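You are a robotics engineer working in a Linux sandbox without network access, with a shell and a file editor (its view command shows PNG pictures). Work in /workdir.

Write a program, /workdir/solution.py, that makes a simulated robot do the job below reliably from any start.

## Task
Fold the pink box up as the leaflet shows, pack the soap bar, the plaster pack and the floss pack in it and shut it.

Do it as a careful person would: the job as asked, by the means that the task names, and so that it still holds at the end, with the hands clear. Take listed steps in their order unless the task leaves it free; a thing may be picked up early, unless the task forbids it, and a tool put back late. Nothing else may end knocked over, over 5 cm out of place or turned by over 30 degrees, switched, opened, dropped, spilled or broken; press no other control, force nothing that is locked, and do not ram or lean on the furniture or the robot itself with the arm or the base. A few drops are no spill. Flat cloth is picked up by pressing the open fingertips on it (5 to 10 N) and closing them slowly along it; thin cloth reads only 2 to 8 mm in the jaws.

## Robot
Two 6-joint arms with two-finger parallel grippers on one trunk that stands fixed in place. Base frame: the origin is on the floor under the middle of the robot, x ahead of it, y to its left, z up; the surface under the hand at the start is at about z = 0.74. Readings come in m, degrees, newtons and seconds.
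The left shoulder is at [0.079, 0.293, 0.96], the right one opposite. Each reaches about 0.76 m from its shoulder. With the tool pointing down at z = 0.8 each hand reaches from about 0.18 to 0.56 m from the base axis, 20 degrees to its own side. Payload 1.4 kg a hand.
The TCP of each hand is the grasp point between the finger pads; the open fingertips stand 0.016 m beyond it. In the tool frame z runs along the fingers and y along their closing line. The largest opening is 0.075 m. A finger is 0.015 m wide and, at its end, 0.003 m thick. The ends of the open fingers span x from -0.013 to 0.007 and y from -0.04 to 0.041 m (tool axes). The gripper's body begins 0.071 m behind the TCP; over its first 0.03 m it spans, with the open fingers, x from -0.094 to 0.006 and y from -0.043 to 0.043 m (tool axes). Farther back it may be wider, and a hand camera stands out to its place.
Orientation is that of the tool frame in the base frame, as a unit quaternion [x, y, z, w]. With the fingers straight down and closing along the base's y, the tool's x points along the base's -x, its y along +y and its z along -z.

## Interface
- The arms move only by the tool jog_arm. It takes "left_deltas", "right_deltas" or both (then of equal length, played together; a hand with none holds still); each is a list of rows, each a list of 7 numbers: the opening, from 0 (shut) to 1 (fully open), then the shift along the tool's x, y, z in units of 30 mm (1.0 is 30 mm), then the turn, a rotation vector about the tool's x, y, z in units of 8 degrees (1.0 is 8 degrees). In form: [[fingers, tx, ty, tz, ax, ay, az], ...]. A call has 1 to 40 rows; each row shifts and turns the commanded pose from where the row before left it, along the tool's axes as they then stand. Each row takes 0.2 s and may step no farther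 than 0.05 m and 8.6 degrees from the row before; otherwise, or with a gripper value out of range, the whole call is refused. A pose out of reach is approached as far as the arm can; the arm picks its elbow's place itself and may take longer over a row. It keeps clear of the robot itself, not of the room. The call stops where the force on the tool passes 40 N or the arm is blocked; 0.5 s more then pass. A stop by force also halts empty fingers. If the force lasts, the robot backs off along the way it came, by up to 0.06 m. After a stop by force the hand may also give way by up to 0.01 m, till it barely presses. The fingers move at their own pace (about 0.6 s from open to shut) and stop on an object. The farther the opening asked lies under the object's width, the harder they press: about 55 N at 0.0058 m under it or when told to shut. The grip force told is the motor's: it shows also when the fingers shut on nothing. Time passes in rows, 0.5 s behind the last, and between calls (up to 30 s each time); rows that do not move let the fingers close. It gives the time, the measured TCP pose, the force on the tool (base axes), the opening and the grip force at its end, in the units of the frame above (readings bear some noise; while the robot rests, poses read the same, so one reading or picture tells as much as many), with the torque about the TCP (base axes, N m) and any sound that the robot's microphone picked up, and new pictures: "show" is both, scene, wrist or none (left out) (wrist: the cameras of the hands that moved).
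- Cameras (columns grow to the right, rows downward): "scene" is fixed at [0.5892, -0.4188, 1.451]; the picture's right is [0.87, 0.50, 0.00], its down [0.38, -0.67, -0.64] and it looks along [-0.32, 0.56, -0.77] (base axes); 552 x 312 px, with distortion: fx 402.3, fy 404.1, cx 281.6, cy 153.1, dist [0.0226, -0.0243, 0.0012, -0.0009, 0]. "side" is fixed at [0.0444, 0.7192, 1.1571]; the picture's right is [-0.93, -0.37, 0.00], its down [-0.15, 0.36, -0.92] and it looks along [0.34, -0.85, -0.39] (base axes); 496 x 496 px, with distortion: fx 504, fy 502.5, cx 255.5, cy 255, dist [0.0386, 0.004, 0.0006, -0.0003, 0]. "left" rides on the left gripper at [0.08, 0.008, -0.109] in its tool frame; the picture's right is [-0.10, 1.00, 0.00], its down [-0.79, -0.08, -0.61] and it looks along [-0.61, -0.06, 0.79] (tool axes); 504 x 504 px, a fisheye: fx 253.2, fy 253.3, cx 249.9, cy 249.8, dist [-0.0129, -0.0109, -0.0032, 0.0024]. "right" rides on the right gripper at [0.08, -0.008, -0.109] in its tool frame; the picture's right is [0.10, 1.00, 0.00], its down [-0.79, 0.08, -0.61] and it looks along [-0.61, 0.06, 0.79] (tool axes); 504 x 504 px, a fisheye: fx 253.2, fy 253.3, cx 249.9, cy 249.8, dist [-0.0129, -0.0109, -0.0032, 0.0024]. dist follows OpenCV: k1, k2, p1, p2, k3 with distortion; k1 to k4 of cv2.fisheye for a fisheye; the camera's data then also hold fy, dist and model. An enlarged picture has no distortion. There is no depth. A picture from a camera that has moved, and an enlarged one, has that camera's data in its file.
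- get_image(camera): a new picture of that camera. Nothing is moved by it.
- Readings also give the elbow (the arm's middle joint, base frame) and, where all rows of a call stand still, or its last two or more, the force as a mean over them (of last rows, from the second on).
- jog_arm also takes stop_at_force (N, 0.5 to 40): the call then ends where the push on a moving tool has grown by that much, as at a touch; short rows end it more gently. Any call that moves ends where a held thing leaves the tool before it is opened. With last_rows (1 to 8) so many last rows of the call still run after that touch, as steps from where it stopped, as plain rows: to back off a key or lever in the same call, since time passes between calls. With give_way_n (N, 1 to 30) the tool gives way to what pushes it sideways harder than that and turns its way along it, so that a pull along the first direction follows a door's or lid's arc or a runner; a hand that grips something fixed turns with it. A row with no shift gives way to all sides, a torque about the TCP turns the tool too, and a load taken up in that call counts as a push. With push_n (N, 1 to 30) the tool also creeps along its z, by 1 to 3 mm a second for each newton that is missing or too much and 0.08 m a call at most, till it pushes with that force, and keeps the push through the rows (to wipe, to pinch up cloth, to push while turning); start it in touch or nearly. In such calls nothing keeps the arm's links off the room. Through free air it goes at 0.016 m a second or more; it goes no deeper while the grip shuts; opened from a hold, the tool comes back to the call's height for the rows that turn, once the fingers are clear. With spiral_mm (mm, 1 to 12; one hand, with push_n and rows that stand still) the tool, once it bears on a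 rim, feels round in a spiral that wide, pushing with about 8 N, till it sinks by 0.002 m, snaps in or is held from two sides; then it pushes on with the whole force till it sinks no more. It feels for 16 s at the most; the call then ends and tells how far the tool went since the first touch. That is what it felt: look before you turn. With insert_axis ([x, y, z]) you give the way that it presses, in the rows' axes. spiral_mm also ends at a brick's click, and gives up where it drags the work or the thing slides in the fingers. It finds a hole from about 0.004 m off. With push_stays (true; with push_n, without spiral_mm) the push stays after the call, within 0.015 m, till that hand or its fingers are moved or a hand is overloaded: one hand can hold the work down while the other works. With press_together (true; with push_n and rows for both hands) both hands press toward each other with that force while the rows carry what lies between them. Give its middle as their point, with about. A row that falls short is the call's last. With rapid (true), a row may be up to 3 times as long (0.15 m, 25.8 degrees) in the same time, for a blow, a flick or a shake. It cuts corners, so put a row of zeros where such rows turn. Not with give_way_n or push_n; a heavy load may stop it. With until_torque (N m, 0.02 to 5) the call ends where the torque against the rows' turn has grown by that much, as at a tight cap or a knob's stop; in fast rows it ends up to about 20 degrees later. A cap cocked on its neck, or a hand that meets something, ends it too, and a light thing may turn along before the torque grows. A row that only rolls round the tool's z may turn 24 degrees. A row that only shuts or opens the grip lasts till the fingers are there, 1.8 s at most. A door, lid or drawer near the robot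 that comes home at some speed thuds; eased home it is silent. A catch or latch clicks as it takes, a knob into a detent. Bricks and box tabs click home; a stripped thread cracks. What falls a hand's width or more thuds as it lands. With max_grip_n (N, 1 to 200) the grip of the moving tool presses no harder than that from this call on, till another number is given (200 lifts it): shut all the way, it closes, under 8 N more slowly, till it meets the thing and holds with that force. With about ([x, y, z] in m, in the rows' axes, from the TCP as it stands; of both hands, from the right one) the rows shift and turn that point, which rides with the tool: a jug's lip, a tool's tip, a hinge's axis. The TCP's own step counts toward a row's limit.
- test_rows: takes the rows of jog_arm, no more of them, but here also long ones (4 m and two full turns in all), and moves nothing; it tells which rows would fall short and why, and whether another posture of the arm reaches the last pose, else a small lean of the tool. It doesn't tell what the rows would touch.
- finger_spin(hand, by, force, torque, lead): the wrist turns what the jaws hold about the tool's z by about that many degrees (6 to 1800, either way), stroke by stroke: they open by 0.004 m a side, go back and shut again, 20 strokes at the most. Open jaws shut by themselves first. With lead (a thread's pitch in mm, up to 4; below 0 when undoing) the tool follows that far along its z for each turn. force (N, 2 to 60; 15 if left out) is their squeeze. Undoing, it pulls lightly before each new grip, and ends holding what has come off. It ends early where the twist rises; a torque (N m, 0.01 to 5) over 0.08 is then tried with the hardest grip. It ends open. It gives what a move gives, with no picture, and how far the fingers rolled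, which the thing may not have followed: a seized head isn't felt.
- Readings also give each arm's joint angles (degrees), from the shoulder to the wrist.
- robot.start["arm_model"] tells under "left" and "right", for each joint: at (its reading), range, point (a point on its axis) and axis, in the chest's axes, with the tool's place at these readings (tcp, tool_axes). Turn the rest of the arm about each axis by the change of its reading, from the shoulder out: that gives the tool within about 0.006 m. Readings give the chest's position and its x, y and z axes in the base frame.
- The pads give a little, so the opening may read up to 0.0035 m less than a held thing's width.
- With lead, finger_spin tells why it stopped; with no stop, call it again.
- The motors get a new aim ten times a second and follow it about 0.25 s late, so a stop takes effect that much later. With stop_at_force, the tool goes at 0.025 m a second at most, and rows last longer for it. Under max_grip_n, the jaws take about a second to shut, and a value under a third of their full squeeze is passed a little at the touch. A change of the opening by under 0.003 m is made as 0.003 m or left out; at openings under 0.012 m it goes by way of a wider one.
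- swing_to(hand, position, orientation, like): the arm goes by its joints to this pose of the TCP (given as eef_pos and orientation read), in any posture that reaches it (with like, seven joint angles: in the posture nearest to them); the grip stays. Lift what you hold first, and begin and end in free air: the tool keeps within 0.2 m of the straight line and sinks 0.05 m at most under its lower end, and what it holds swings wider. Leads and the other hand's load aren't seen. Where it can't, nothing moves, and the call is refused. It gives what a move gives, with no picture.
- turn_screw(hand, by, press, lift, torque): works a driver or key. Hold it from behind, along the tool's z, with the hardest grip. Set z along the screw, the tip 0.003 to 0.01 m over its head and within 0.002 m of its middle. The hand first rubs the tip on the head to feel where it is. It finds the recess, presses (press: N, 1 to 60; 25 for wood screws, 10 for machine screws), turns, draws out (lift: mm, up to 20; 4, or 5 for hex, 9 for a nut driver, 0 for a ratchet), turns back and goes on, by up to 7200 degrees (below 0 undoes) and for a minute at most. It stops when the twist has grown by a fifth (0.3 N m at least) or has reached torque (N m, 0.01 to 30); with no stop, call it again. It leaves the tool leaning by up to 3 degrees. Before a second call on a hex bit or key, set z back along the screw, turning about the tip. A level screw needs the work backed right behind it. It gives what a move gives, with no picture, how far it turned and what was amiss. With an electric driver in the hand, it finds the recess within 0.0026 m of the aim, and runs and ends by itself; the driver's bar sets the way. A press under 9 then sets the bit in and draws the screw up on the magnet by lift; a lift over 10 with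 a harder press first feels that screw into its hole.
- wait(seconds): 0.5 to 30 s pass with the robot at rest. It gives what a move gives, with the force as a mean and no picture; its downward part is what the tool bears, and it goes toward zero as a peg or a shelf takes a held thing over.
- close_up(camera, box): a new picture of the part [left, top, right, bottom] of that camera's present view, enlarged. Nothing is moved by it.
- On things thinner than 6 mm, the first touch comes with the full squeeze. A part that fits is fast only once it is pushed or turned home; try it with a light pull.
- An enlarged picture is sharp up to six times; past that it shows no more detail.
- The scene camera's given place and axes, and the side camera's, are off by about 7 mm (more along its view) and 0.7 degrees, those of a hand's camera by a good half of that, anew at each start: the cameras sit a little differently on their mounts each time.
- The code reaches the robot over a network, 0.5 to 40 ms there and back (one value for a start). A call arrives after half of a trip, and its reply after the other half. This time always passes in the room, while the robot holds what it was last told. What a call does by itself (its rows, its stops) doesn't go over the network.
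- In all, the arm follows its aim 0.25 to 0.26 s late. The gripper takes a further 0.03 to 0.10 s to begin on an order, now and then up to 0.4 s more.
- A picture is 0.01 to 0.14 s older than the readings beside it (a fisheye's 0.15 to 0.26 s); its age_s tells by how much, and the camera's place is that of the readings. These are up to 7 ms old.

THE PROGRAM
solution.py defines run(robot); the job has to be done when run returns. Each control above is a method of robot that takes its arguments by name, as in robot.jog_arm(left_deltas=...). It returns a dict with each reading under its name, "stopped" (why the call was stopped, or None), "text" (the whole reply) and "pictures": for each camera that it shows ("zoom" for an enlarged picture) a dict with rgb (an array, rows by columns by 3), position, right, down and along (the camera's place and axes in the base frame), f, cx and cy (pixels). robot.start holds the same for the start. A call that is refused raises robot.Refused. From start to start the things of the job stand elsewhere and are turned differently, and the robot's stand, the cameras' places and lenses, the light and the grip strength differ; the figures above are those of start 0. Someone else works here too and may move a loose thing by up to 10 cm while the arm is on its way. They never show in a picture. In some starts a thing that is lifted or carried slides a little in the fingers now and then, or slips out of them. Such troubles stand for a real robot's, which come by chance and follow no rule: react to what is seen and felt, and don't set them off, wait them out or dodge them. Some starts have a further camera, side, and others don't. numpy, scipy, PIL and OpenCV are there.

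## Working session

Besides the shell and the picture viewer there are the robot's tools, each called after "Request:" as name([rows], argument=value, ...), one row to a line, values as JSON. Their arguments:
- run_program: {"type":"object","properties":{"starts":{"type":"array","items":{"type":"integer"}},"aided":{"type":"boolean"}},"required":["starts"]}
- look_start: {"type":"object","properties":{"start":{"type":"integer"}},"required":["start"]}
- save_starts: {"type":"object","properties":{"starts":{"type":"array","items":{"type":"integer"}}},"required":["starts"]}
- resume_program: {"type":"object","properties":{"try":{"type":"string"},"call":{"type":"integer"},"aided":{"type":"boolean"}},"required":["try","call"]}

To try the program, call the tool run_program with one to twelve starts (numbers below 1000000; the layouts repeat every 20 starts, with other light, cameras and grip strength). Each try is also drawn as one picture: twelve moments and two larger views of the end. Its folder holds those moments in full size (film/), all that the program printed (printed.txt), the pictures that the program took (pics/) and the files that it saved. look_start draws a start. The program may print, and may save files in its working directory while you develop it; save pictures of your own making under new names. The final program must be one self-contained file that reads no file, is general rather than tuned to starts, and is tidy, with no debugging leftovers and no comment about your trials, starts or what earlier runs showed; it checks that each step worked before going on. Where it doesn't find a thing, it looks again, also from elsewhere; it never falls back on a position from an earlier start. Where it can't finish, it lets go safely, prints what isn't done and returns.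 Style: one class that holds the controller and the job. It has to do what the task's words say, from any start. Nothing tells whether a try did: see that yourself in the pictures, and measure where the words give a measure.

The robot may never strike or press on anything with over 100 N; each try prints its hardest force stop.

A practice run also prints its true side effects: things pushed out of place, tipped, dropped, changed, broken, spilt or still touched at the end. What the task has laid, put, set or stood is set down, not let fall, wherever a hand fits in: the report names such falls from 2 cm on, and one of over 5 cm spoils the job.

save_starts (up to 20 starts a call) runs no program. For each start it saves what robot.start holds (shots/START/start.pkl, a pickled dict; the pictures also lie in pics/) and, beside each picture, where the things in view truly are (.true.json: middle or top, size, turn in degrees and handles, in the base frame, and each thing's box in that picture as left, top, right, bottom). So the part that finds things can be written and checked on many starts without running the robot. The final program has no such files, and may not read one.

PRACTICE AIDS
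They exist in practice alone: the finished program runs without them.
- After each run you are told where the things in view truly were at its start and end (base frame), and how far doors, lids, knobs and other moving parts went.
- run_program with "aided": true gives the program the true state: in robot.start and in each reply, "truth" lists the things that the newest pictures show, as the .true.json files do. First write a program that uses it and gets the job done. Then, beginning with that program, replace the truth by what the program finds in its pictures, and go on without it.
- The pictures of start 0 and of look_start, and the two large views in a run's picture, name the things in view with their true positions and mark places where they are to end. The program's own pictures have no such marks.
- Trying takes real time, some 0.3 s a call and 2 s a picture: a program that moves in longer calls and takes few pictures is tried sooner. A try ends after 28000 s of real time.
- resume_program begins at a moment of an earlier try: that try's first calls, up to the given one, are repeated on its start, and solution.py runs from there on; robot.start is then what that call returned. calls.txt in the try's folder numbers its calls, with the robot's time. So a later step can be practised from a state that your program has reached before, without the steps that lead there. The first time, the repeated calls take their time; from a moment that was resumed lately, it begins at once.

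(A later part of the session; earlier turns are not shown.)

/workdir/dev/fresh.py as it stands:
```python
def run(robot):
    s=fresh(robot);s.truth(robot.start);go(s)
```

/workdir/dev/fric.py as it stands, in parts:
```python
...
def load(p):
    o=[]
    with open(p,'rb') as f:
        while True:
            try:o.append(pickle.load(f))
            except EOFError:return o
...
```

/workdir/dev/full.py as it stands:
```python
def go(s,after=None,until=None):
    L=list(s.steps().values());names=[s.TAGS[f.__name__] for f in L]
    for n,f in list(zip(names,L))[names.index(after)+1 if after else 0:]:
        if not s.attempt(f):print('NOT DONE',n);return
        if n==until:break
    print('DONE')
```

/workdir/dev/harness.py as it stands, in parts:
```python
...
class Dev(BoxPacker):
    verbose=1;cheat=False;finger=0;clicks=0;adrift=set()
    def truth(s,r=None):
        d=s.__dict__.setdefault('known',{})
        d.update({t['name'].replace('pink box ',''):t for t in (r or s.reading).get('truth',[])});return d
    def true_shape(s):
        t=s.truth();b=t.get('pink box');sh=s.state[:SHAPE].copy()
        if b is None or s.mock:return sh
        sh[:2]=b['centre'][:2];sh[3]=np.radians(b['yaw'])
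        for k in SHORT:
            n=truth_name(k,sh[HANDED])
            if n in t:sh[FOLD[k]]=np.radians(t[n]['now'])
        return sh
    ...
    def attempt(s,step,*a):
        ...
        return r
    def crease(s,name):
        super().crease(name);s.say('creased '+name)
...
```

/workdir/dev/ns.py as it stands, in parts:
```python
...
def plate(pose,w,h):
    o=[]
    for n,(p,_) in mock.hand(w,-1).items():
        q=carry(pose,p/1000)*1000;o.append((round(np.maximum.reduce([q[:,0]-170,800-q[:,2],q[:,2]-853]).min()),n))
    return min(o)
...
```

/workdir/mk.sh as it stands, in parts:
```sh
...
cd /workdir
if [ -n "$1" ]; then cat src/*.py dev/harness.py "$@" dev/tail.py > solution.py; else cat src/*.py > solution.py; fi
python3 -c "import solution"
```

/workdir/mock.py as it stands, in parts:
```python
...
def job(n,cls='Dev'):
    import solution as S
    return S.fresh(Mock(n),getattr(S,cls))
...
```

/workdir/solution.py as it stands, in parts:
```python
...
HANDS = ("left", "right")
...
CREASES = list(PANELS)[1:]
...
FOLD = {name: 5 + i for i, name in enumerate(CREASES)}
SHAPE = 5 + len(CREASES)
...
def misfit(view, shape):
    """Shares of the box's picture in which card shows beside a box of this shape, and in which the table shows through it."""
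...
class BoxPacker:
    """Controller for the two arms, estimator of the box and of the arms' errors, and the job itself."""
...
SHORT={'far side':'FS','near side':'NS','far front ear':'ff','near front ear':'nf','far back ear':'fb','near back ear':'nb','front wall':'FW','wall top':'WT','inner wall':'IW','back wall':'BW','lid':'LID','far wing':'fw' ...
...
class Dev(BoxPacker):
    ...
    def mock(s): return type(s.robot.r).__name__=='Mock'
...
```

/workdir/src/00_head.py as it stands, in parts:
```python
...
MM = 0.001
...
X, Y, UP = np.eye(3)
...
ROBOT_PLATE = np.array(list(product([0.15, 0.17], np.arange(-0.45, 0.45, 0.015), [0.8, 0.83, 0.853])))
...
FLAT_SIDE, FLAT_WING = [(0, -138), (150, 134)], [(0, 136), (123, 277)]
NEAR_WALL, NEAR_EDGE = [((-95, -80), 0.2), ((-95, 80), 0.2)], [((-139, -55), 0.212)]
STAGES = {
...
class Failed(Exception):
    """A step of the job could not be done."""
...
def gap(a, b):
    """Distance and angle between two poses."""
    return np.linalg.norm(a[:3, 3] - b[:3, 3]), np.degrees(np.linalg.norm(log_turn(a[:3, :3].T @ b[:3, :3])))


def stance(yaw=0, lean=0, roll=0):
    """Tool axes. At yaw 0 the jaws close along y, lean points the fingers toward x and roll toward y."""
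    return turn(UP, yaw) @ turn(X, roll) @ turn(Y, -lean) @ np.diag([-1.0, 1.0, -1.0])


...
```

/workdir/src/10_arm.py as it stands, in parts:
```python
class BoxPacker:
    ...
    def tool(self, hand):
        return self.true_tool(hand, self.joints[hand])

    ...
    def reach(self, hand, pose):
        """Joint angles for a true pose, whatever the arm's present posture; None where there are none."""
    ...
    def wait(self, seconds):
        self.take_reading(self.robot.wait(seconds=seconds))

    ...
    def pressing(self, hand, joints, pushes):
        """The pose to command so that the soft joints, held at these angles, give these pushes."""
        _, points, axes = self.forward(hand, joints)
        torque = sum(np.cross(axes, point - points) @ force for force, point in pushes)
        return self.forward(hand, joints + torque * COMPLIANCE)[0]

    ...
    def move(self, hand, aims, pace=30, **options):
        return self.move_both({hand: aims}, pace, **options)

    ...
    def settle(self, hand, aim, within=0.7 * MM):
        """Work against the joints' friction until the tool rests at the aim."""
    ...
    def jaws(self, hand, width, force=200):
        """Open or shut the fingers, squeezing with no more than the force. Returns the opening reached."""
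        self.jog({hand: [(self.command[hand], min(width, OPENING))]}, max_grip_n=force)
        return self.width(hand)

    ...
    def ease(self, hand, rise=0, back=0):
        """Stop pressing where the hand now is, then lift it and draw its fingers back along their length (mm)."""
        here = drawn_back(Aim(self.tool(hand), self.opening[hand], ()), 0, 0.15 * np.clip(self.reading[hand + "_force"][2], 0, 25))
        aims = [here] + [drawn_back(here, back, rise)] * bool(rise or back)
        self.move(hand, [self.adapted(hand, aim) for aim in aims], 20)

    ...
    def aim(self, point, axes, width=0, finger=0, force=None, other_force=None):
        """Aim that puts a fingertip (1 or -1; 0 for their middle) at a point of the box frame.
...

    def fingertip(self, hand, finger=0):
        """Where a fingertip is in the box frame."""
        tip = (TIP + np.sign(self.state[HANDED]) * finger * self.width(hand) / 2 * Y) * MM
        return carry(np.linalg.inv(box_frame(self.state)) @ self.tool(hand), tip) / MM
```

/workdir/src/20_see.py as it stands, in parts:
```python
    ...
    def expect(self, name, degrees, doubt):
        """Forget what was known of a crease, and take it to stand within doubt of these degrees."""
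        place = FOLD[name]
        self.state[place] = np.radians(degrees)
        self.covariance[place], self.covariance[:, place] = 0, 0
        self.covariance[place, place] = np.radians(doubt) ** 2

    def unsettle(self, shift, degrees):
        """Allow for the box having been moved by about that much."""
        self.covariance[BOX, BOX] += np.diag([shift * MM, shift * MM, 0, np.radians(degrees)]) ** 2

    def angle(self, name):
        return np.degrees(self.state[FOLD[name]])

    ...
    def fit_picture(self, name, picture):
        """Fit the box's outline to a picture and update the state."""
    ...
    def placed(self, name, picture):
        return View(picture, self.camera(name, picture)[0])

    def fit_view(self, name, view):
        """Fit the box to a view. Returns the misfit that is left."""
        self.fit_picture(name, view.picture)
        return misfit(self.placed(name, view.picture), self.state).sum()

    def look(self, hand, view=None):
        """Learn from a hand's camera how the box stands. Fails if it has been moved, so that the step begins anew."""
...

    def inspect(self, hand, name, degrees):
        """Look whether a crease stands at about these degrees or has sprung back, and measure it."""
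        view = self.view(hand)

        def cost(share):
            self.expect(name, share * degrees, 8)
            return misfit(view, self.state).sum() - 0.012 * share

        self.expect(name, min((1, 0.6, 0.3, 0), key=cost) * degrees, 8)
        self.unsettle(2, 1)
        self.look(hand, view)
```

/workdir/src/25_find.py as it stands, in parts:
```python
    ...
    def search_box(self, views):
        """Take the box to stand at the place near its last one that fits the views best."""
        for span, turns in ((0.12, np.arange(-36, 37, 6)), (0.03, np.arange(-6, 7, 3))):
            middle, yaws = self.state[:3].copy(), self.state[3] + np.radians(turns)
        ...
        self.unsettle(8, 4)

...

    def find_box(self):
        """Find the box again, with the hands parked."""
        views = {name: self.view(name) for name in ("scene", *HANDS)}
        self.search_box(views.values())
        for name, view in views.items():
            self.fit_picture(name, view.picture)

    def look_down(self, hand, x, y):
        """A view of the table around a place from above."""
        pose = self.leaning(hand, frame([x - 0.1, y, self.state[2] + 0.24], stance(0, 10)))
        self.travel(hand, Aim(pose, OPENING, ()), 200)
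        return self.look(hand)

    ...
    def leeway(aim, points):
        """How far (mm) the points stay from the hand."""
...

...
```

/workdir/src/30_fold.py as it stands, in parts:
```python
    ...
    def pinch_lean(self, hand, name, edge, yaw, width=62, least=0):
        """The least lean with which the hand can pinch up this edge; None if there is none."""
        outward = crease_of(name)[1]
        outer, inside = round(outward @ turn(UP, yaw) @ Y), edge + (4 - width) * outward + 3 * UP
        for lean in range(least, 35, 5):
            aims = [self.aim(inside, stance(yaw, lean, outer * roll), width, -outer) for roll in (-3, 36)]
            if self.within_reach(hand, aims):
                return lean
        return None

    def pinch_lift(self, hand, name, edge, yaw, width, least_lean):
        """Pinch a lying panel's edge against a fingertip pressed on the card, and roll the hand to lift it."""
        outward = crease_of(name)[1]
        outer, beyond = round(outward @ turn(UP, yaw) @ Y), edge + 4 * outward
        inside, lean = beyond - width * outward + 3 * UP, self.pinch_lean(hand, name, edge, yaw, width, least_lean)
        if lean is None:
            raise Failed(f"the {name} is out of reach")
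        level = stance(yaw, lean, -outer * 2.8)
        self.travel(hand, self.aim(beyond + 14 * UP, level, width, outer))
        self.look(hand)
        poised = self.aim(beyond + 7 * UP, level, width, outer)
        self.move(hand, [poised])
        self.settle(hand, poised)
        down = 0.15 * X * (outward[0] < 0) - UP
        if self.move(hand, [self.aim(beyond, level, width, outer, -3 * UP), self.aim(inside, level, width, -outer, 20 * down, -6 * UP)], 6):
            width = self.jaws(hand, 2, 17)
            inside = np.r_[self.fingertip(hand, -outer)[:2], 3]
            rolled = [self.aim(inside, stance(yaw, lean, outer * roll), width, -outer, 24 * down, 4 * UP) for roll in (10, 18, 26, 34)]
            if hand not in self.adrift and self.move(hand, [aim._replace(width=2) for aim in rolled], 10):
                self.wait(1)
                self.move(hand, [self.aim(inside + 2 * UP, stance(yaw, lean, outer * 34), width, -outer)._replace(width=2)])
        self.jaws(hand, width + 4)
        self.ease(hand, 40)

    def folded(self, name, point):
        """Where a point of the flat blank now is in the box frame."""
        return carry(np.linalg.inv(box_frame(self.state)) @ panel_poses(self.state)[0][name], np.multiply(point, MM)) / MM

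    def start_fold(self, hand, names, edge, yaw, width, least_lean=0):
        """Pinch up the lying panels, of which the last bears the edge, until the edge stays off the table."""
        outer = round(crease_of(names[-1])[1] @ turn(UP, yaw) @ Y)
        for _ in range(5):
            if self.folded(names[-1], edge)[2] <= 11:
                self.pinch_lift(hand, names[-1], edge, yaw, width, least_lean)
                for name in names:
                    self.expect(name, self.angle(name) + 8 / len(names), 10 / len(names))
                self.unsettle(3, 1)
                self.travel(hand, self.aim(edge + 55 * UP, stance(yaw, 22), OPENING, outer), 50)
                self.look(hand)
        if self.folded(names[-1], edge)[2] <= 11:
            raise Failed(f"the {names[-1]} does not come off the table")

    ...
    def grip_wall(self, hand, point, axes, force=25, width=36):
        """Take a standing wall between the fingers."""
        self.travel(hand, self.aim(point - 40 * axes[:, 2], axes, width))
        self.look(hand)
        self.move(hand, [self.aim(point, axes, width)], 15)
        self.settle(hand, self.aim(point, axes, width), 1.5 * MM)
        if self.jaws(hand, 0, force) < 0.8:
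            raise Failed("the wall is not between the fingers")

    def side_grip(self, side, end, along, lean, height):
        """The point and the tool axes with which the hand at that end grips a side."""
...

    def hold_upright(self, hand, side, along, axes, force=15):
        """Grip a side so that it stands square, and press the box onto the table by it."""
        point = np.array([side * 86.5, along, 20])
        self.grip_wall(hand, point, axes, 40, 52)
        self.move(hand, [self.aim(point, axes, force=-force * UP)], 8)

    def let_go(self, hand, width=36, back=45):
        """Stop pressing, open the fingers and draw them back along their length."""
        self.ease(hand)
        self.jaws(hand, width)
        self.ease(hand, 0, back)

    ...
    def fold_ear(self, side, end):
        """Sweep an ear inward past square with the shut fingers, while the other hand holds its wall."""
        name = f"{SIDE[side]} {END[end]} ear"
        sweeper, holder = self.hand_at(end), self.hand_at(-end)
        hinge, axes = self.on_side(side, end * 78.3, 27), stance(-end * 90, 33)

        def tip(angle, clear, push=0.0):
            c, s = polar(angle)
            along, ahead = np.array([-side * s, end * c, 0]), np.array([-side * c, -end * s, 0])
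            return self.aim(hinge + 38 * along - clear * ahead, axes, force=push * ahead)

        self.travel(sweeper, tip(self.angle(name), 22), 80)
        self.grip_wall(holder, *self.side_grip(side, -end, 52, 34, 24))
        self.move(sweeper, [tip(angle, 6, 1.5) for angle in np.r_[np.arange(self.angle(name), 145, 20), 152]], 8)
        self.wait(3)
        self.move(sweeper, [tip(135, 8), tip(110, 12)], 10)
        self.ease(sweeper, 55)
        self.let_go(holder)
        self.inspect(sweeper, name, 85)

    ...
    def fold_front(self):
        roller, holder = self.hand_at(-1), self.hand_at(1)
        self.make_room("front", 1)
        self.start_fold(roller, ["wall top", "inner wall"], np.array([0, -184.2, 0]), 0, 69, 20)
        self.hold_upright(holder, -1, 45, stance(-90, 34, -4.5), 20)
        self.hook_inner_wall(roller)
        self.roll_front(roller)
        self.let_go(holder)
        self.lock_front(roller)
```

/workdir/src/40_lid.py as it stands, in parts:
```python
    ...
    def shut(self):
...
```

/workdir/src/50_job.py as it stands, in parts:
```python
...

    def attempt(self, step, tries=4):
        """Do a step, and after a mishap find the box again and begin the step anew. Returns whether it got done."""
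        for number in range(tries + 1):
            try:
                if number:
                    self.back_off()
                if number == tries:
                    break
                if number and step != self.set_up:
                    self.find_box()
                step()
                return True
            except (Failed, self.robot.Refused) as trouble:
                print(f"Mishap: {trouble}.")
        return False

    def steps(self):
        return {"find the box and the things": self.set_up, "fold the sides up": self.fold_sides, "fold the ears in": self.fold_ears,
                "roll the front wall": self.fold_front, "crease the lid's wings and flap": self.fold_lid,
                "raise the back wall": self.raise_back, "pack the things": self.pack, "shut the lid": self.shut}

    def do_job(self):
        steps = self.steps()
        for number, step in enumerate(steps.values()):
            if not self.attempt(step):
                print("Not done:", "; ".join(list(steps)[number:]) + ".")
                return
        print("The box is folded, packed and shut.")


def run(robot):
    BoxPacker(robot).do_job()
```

```bash
cd /workdir; python3 - <<'E'
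p='src/30_fold.py';s=open(p).read()
a=s.index("        down = 0.15 * X * (outward[0] < 0) - UP");b=s.index("    def folded(self")
s=s[:a]+'''        for down in [slant * X - UP for slant in (0, 0.15, 0.3, 0.4)]:
            landed = self.aim(inside, level, width, -outer, 20 * down, -6 * UP)
            if self.clear_of_robot(hand, landed):
                break
        if self.move(hand, [self.aim(beyond, level, width, outer, -3 * UP), landed], 6):
            width = self.jaws(hand, 2, 17)
            inside = np.r_[self.fingertip(hand, -outer)[:2], 3]
            for roll, seconds in ((11, 2.5), (21, 2), (30, 1)):
                rolled = self.aim(inside, stance(yaw, lean, outer * roll), width, -outer, 24 * down, 4 * UP)
                if hand not in self.adrift and self.width(hand) > 25 and self.move(hand, [rolled._replace(width=2)], 10):
                    self.wait(seconds)
        self.let_go(hand, self.width(hand) + 14, 0, 40)

'''+s[b:]
s=s.replace('''    def let_go(self, hand, width=36, back=45):
        """Stop pressing, open the fingers and draw them back along their length."""
        self.ease(hand)
        self.jaws(hand, width)
        self.ease(hand, 0, back)''','''    def let_go(self, hand, width=36, back=45, rise=0):
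        """Stop pressing, open the fingers and draw them back along their length."""
        self.ease(hand)
        self.jaws(hand, width)
        self.ease(hand, rise, back)''')
s=s.replace("for roll in (-3, 36)]","for roll in (-3, 32)]")
s=s.replace("for _ in range(5):\n            if self.folded","for _ in range(6):\n            if self.folded")
s=s.replace("np.array([0, -184.2, 0]), 0, 69, 20)","np.array([15, -184.2, 0]), 0, 69, 12)")
s=s.replace("self.side_grip(side, -end, 52, 34, 24)","self.side_grip(side, -end, 45, 34, 28)")
s=s.replace("self.hold_upright(holder, -1, 45,","self.hold_upright(holder, -1, 41,").replace("np.array([side * 86.5, along, 20])","np.array([side * 86.5, along, 23])")
s=s.replace('''        self.settle(hand, self.aim(point, axes, width), 1.5 * MM)
        if self.jaws(hand, 0, force) < 0.8:
''','''        self.settle(hand, self.aim(point, axes, width), 1.5 * MM)
        if np.linalg.norm(self.fingertip(hand) - point) > 8 or self.jaws(hand, 0, force) < 0.8:
''')
open(p,'w').write(s)
p='src/10_arm.py';s=open(p).read()
s=s.replace('''    def fingertip(self''','''    def clear_of_robot(self, hand, aim):
        """Whether the command for an aim that presses, which lies beyond the aim, keeps off the robot's plate."""
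        joints = self.reach(hand, aim.pose)
        return joints is not None and self.leeway(aim._replace(pose=self.pressing(hand, joints, aim.pushes)), ROBOT_PLATE) > 3

    def fingertip(self''')
open(p,'w').write(s)
p='src/00_head.py';s=open(p).read()
s=s.replace("[((-139, -55), 0.212)]","[((-139, -55), 0.212), ((-139, 39), 0.212)]")
open(p,'w').write(s)
E
cat dev/m.py; ./mk.sh dev/m.py; (timeout 550 python3 mock.py 6 > /tmp/a.txt 2>&1 & timeout 550 python3 mock.py 1 > /tmp/b.txt 2>&1; wait); grep -E 'hands|plate|start|ear|FAIL|Mishap|shift' /tmp/a.txt /tmp/b.txt | cut -c1-150; nproc
```

```text
def run(robot):
    s=fresh(robot);s.box_from_truth();T=robot.T
    s.goods={g:np.r_[T[g]['centre'][:2],np.radians(T[g]['yaw'])] for g in GOODS};s.row_end=max(s.top_of(g)[:,0].max() for g in GOODS)
    s.table_edge=round((T['soap bar']['centre'][0]-.35)*20)/20
    def sight(h,n):
        T[n]['centre'][:2]=s.goods[n][:2];T[n]['yaw']=np.degrees(s.goods[n][2]);return True
    s.sight=sight
    for nm in('shift_box','drag','drag_blank'):
        def w(*a,f=getattr(s,nm),nm=nm):
            print(' %s %s(%.0f %.0f %.0f)'%(nm[0].upper(),str(a[0])[:2],*(a[-1]*[1000,1000,57.3])),end='');return f(*a)
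        setattr(s,nm,w)
    f0=s.folded;s.folded=lambda n,p:f0(n,p)+[0,0,20*(s.angle(n)>2)]
    wd=s.width;s.width=lambda h:48 if s.opening[h]==0 and s.packing else max(wd(h),1)
    s.packing=False
    def step(f,*a):
        try:f(*a)
        except Failed as e:
            import traceback;print('   FAILED',e,[x.name for x in traceback.extract_tb(e.__traceback__)][1:]);raise
    step(s.calibrate);step(s.fold_sides);step(s.fold_ears)
    s.wait=lambda t:setattr(s,'clicks',2)
    step(s.fold_front);step(s.fold_lid);step(s.raise_back);s.packing=True;step(s.pack);s.packing=False
    step(s.shut)
/tmp/a.txt:start 6
/tmp/a.txt: S 1(355 -45 6)   shift to [355. -45.   6.]
/tmp/a.txt: S 1(345 -120 2)   shift to [ 345. -120.    2.]
/tmp/a.txt: S 1(365 -75 -2)   shift to [365. -75.  -2.]
/tmp/a.txt: S 1(340 -40 0)   shift to [340. -40.   0.]
/tmp/a.txt:  near: t=63 press_on: hands / leftmid1 20
/tmp/a.txt:  near: t=141 overfold: hands / leftroot-1 11
/tmp/a.txt:  near: t=157 fold_sides: hands / leftmid-1 23
/tmp/a.txt:  near: t=93 w: floss pack / righttip-1 -2
/tmp/a.txt:  near: t=225 fold_ear: hands / rightroot1 9
/tmp/a.txt:  near: t=242 pinch_lift: far front ear / rightmid1 -6
/tmp/a.txt:  near: t=245 let_go: far front ear / rightmid1 -9
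/tmp/a.txt:  near: t=244 jaws: far front ear / rightmid1 -9
/tmp/a.txt:  near: t=267 hook_inner_wall: hands / leftroot1 13
/tmp/a.txt:  near: t=292 roll_front: hands / leftroot1 20
/tmp/a.txt:  near: t=295 roll_front: near front ear / rightmid-1 -0
/tmp/a.txt:  near: t=295 roll_front: far front ear / rightroot-1 -2
/tmp/a.txt:  near: t=299 jaws: near front ear / rightmid-1 -3
/tmp/a.txt:  near: t=300 insist: far front ear / rightbody -4
/tmp/a.txt:  near: t=300 insist: near front ear / rightmid-1 -2
/tmp/a.txt:  near: t=496 raise_back: flap / leftmotor -30
/tmp/a.txt:  near: t=500 raise_back: lid / leftmotor -17
/tmp/a.txt:  near: t=496 raise_back: far wing / leftroot-1 -3
/tmp/a.txt:  near: t=496 raise_back: near wing / leftstalk -6
/tmp/a.txt:  near: t=591 lower_lid: lid / leftmotor -28
/tmp/a.txt:  near: t=595 lower_lid: far wing / leftroot1 -3
/tmp/a.txt:  near: t=591 lower_lid: flap / leftmotor -29
/tmp/a.txt:  near: t=591 lower_lid: near wing / leftstalk -5
/tmp/a.txt:  near: t=603 tuck_flap: far wing / leftroot1 -4
/tmp/a.txt:  near: t=613 park: flap / leftmid1 -1
/tmp/b.txt:start 1
/tmp/b.txt: S 1(355 45 176)   shift to [355.  45. 176.]
/tmp/b.txt: S 1(340 90 174)   shift to [340.  90. 174.]
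/tmp/b.txt: S 1(340 60 188)   shift to [340.  60. 188.]
/tmp/b.txt: S 1(335 40 180)   shift to [335.  40. 180.]
/tmp/b.txt:  near: t=63 press_on: hands / rightmid-1 20
/tmp/b.txt:  near: t=67 overfold: hands / rightroot-1 11
/tmp/b.txt:  near: t=82 fold_sides: hands / rightmid-1 23
/tmp/b.txt:  near: t=94 w: floss pack / righttip1 -2
/tmp/b.txt:  near: t=225 fold_ear: hands / leftroot-1 9
/tmp/b.txt:  near: t=242 pinch_lift: far front ear / leftmid-1 -6
/tmp/b.txt:  near: t=244 let_go: far front ear / leftmid-1 -9
/tmp/b.txt:  near: t=243 jaws: far front ear / leftmid-1 -9
/tmp/b.txt:  near: t=266 hook_inner_wall: hands / rightroot-1 13
/tmp/b.txt:  near: t=291 roll_front: hands / rightroot-1 20
/tmp/b.txt:  near: t=294 roll_front: near front ear / leftmid1 -0
/tmp/b.txt:  near: t=294 roll_front: far front ear / leftroot1 -2
/tmp/b.txt:  near: t=299 jaws: near front ear / leftmid1 -3
/tmp/b.txt:  near: t=299 insist: far front ear / leftbody -4
/tmp/b.txt:  near: t=299 insist: near front ear / leftmid1 -2
/tmp/b.txt:  near: t=496 raise_back: flap / rightmotor -30
/tmp/b.txt:  near: t=500 raise_back: lid / rightmotor -17
/tmp/b.txt:  near: t=495 raise_back: far wing / rightroot1 -3
/tmp/b.txt:  near: t=496 raise_back: near wing / rightstalk -6
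/tmp/b.txt:  near: t=590 lower_lid: lid / rightmotor -28
/tmp/b.txt:  near: t=594 lower_lid: far wing / rightroot-1 -3
/tmp/b.txt:  near: t=591 lower_lid: flap / rightmotor -29
/tmp/b.txt:  near: t=590 lower_lid: near wing / rightstalk -5
/tmp/b.txt:  near: t=603 tuck_flap: far wing / rightroot-1 -4
/tmp/b.txt:  near: t=613 park: flap / rightmid-1 -1
2
```

```bash
cd /workdir; python3 - <<'E'
p='src/20_see.py';s=open(p).read()
a=s.index("    def inspect(self")
s=s[:a]+'''    def choose_angle(self, name, views, believed):
        """Take a crease to stand as it is believed to, unless another angle fits the views clearly better."""
        def cost(degrees):
            self.expect(name, degrees, 8)
            return np.mean([misfit(view, self.state).sum() for view in views]) + 0.006 * (degrees != believed)

        self.expect(name, min((believed, 0, 20, 40, 60, 80, 95), key=cost), 8)

    def inspect(self, hand, name, degrees):
        """Look whether a crease stands at about these degrees or has sprung back, and measure it."""
        view = self.view(hand)
        self.expect(name, degrees, 8)
        self.unsettle(2, 1)
        if self.fit_view(hand, view) > 0.015:
            self.choose_angle(name, [self.placed(hand, view.picture)], self.angle(name))
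            self.unsettle(4, 2)
            self.look(hand, view)
'''
open(p,'w').write(s)
p='src/25_find.py';s=open(p).read()
a=s.index("    def find_box(self");b=s.index("    def look_down(")
s=s[:a]+'''    def find_box(self, creases):
        """Find the box again, with the hands parked, and see how these creases of it stand."""
        views = {name: self.view(name) for name in ("scene", *HANDS)}
        self.search_box(views.values())
        for _ in range(2):
            for name, view in views.items():
                self.fit_picture(name, view.picture)
            for crease in creases:
                self.choose_angle(crease, [self.placed(name, view.picture) for name, view in views.items()], self.angle(crease))

'''+s[b:]
open(p,'w').write(s)
p='src/30_fold.py';s=open(p).read()
s=s.replace("stance(-end * 90, 33)\n\n        def tip","stance(-end * 90, 37)\n\n        def tip").replace("(21, 2), (30, 1))","(21, 2), (29, 1))")
open(p,'w').write(s)
E
cat > dev/ins.py <<'E'
import sys,pickle,glob,re;sys.path.insert(0,'/workdir')
from solution import *
import mock
np.set_printoptions(precision=0,suppress=True,linewidth=200)
s=mock.job(0)
for run in sys.argv[1:]:
    who={int(m[1]):m[2] for m in re.finditer(r'look #(\d+) \w+ (\w+)',open('runs/%s/printed.txt'%run).read())};o=[];prev=None
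    for f in sorted(glob.glob('runs/%s/look_*.pkl'%run)):
        n=int(f[-7:-4]);d=pickle.load(open(f,'rb'))
        sd=np.degrees(np.sqrt(np.diag(d['covariance'])[5:SHAPE]))
        if who.get(n) in('fold_ear','fold_sides','fold_lid','raise_back','shut'):
            name=CREASES[np.abs(sd-8).argmin()]
            for k in('state','covariance','joints','slack','model','chest','mount'):setattr(s,k,d[k])
            s.state=s.state.copy();v=s.placed(d['name'],d['picture']);b=s.angle(name);BoxPacker.fit_view(s,d['name'],v);v=s.placed(d['name'],d['picture']);c=[];a0=s.angle(name)
            for a in(a0,0,20,40,60,80,95):s.expect(name,a,8);c.append(misfit(v,s.state).sum()*1000)
            print(run[4:],n,SHORT[name],'true %.0f fit %.0f'%(np.degrees(d['true'][FOLD[name]]),a0),np.array(c))
E
./mk.sh dev/full.py dev/fresh.py; python3 dev/ins.py 058_start4 058_start8 058_start6
```

```text
start4 108 NS true 80 fit 80 [  1. 103. 116. 107.  67.   1.  63.]
start4 177 FS true 79 fit 80 [  2. 100. 106.  91.  45.   2.  24.]
start4 194 fb true 96 fit 85 [ 0. 17.  0.  0.  0.  0.  0.]
start4 210 ff true 95 fit 88 [ 2. 28.  2.  2.  2.  2.  2.]
start4 226 nb true 94 fit 85 [ 0. 16.  0.  0.  0.  0.  0.]
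start4 244 nf true 1 fit 85 [195. 221. 196. 195. 195. 195. 195.]
start8 96 NS true 79 fit 81 [  5. 105. 115. 108.  71.   6.  50.]
start8 180 FS true 79 fit 82 [ 6. 92. 98. 82. 41.  9.  7.]
start8 197 fb true 96 fit 85 [ 4. 16.  4.  4.  4.  4.  4.]
start8 212 ff true 95 fit 88 [ 2. 22.  2.  2.  2.  2.  2.]
start8 228 nb true 95 fit 85 [ 0. 16.  0.  0.  0.  0.  0.]
start8 246 nf true 98 fit 85 [ 3. 35.  4.  3.  3.  3.  3.]
start8 440 FL true 58 fit 59 [ 11.  60.  54.  36.  11.  90. 100.]
start8 499 fw true 90 fit 100 [35. 54. 51. 45. 43. 37. 35.]
start8 572 nw true 91 fit 91 [ 68. 138. 142. 134. 116.  82.  69.]
start8 640 BW true -0 fit 61 [137. 241. 200. 160. 138. 134. 161.]
start6 120 FS true 79 fit 82 [  9.  95. 102.  88.  56.  14.  13.]
start6 389 NS true 80 fit 80 [ 1. 83. 96. 89. 56.  1. 57.]
start6 406 fb true 96 fit 85 [18. 26. 18. 18. 18. 18. 18.]
start6 421 ff true 96 fit 91 [ 1. 14.  1.  1.  1.  1.  1.]
start6 436 nb true 93 fit 85 [24. 44. 24. 24. 24. 24. 24.]
start6 451 nf true 95 fit 93 [ 6. 37.  7.  6.  6.  6.  6.]
start6 612 FL true 61 fit 62 [ 0. 60. 54. 34.  2. 71. 75.]
start6 670 fw true 90 fit 91 [37. 73. 68. 50. 47. 38. 37.]
start6 726 nw true 91 fit 90 [ 42. 110. 115. 108.  90.  55.  43.]
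start6 770 BW true 41 fit 39 [ 0. 46. 12.  0. 17. 37. 91.]
start6 870 LID true 95 fit 92 [ 13. 389. 356. 246. 103.  44.  13.]
```

```bash
cd /workdir; python3 - <<'E'
p='src/20_see.py';s=open(p).read()
a=s.index("        if self.fit_view(hand, view) > 0.015:")
s=s[:a]+'''        self.fit_picture(hand, view.picture)
        self.choose_angle(name, [self.placed(hand, view.picture)], self.angle(name))
        self.unsettle(2, 1)
        self.look(hand, view)
'''
open(p,'w').write(s)
p='src/50_job.py';s=open(p).read()
s=s.replace("def attempt(self, step, tries=4):","def attempt(self, step, creases, tries=4):").replace("self.find_box()","self.find_box(creases)")
a=s.index("    def steps(self)");b=s.index("def run(robot)")
s=s[:a]+'''    def steps(self):
        """The steps of the job, each with the creases that a mishap in it may leave at an unknown angle."""
        sides, ears = ([name for name in CREASES if name.endswith(kind)] for kind in ("side", "ear"))
        return [("find the box and the things", self.set_up, []),
                ("fold the sides up", self.fold_sides, sides),
                ("fold the ears in", self.fold_ears, sides + ears),
                ("roll the front wall", self.fold_front, ["front wall", "wall top", "inner wall"] + sides),
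                ("crease the lid's wings and flap", self.fold_lid, ["flap", "far wing", "near wing"]),
                ("raise the back wall", self.raise_back, ["back wall", "lid"]),
                ("pack the things", self.pack, ["back wall", "lid"]),
                ("shut the lid", self.shut, ["back wall", "lid"])]

    def do_job(self):
        steps = self.steps()
        for number, (_, step, creases) in enumerate(steps):
            if not self.attempt(step, creases):
                print("Not done:", "; ".join(words for words, _, _ in steps[number:]) + ".")
                return
        print("The box is folded, packed and shut.")


'''+s[b:]
open(p,'w').write(s)
p='dev/full.py';s=open(p).read()
s=s.replace("L=list(s.steps().values());names=[s.TAGS[f.__name__] for f in L]","L=[x[1:] for x in s.steps()];names=[s.TAGS[f.__name__] for f,_ in L]").replace("s.attempt(f)","s.attempt(*f,s.tries)")
open(p,'w').write(s)
p='dev/harness.py';s=open(p).read()
s=s.replace("verbose=1;cheat","tries=3;verbose=1;cheat")
s=s.replace("    def crease(s,name):",'''    def find_box(s,creases):
        if s.mock:return
        V=[];v0=s.view;s.view=lambda n:V.append((n,v0(n))) or V[-1][1]
        before={k:(v.copy() if hasattr(v,'copy') else v) for k,v in s.__dict__.items() if k in('state','covariance','joints','slack','model','chest','mount')}
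        try:super().find_box(creases)
        finally:del s.view
        sh=s.true_shape();d=s.state[:SHAPE]-sh;pickle.dump(dict(before,V=[(n,v.picture) for n,v in V],true=sh),open('fbox_%03d.pkl'%s.robot.n,'wb'))
        print('   find_box #%d err%s %.1f'%(s.robot.n,d[:3]*1000,(np.degrees(d[3])+180)%360-180),*['%s%+.0f'%(SHORT[k],np.degrees(d[FOLD[k]])) for k in SHORT if abs(d[FOLD[k]])>0.035])
    def crease(s,name):''')
open(p,'w').write(s)
p='src/30_fold.py';s=open(p).read()
s=s.replace('''        self.wait(3)
        self.move(sweeper, [tip(135, 8), tip(110, 12)], 10)
''','''        self.wait(3)
        if gap(self.tool(sweeper), tip(152, 6).pose)[0] > 15 * MM:
            raise Failed(f"the {name} does not give way")
        self.move(sweeper, [tip(135, 8), tip(110, 12)], 10)
''').replace("self.inspect(sweeper, name, 85)","self.inspect(sweeper, name, 92)")
open(p,'w').write(s)
E
./mk.sh dev/m.py; python3 mock.py - 3 | cut -c1-200; ./mk.sh dev/full.py dev/fresh.py
```

```text
start 3
 D pl(494 -45 -83)   drag plaster pack to [493.6 -45.  -83. ]
 D fl(495 -157 -116)   drag floss pack to [ 495.2 -157.  -116. ]
 S 1(350 -30 2)   shift to [350. -30.   2.]
 S 1(335 -90 4)   shift to [335. -90.   4.]
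 S 1(360 -60 -4)   shift to [360. -60.  -4.]
 S 1(340 -40 0)   shift to [340. -40.   0.]
  mock time 620
```

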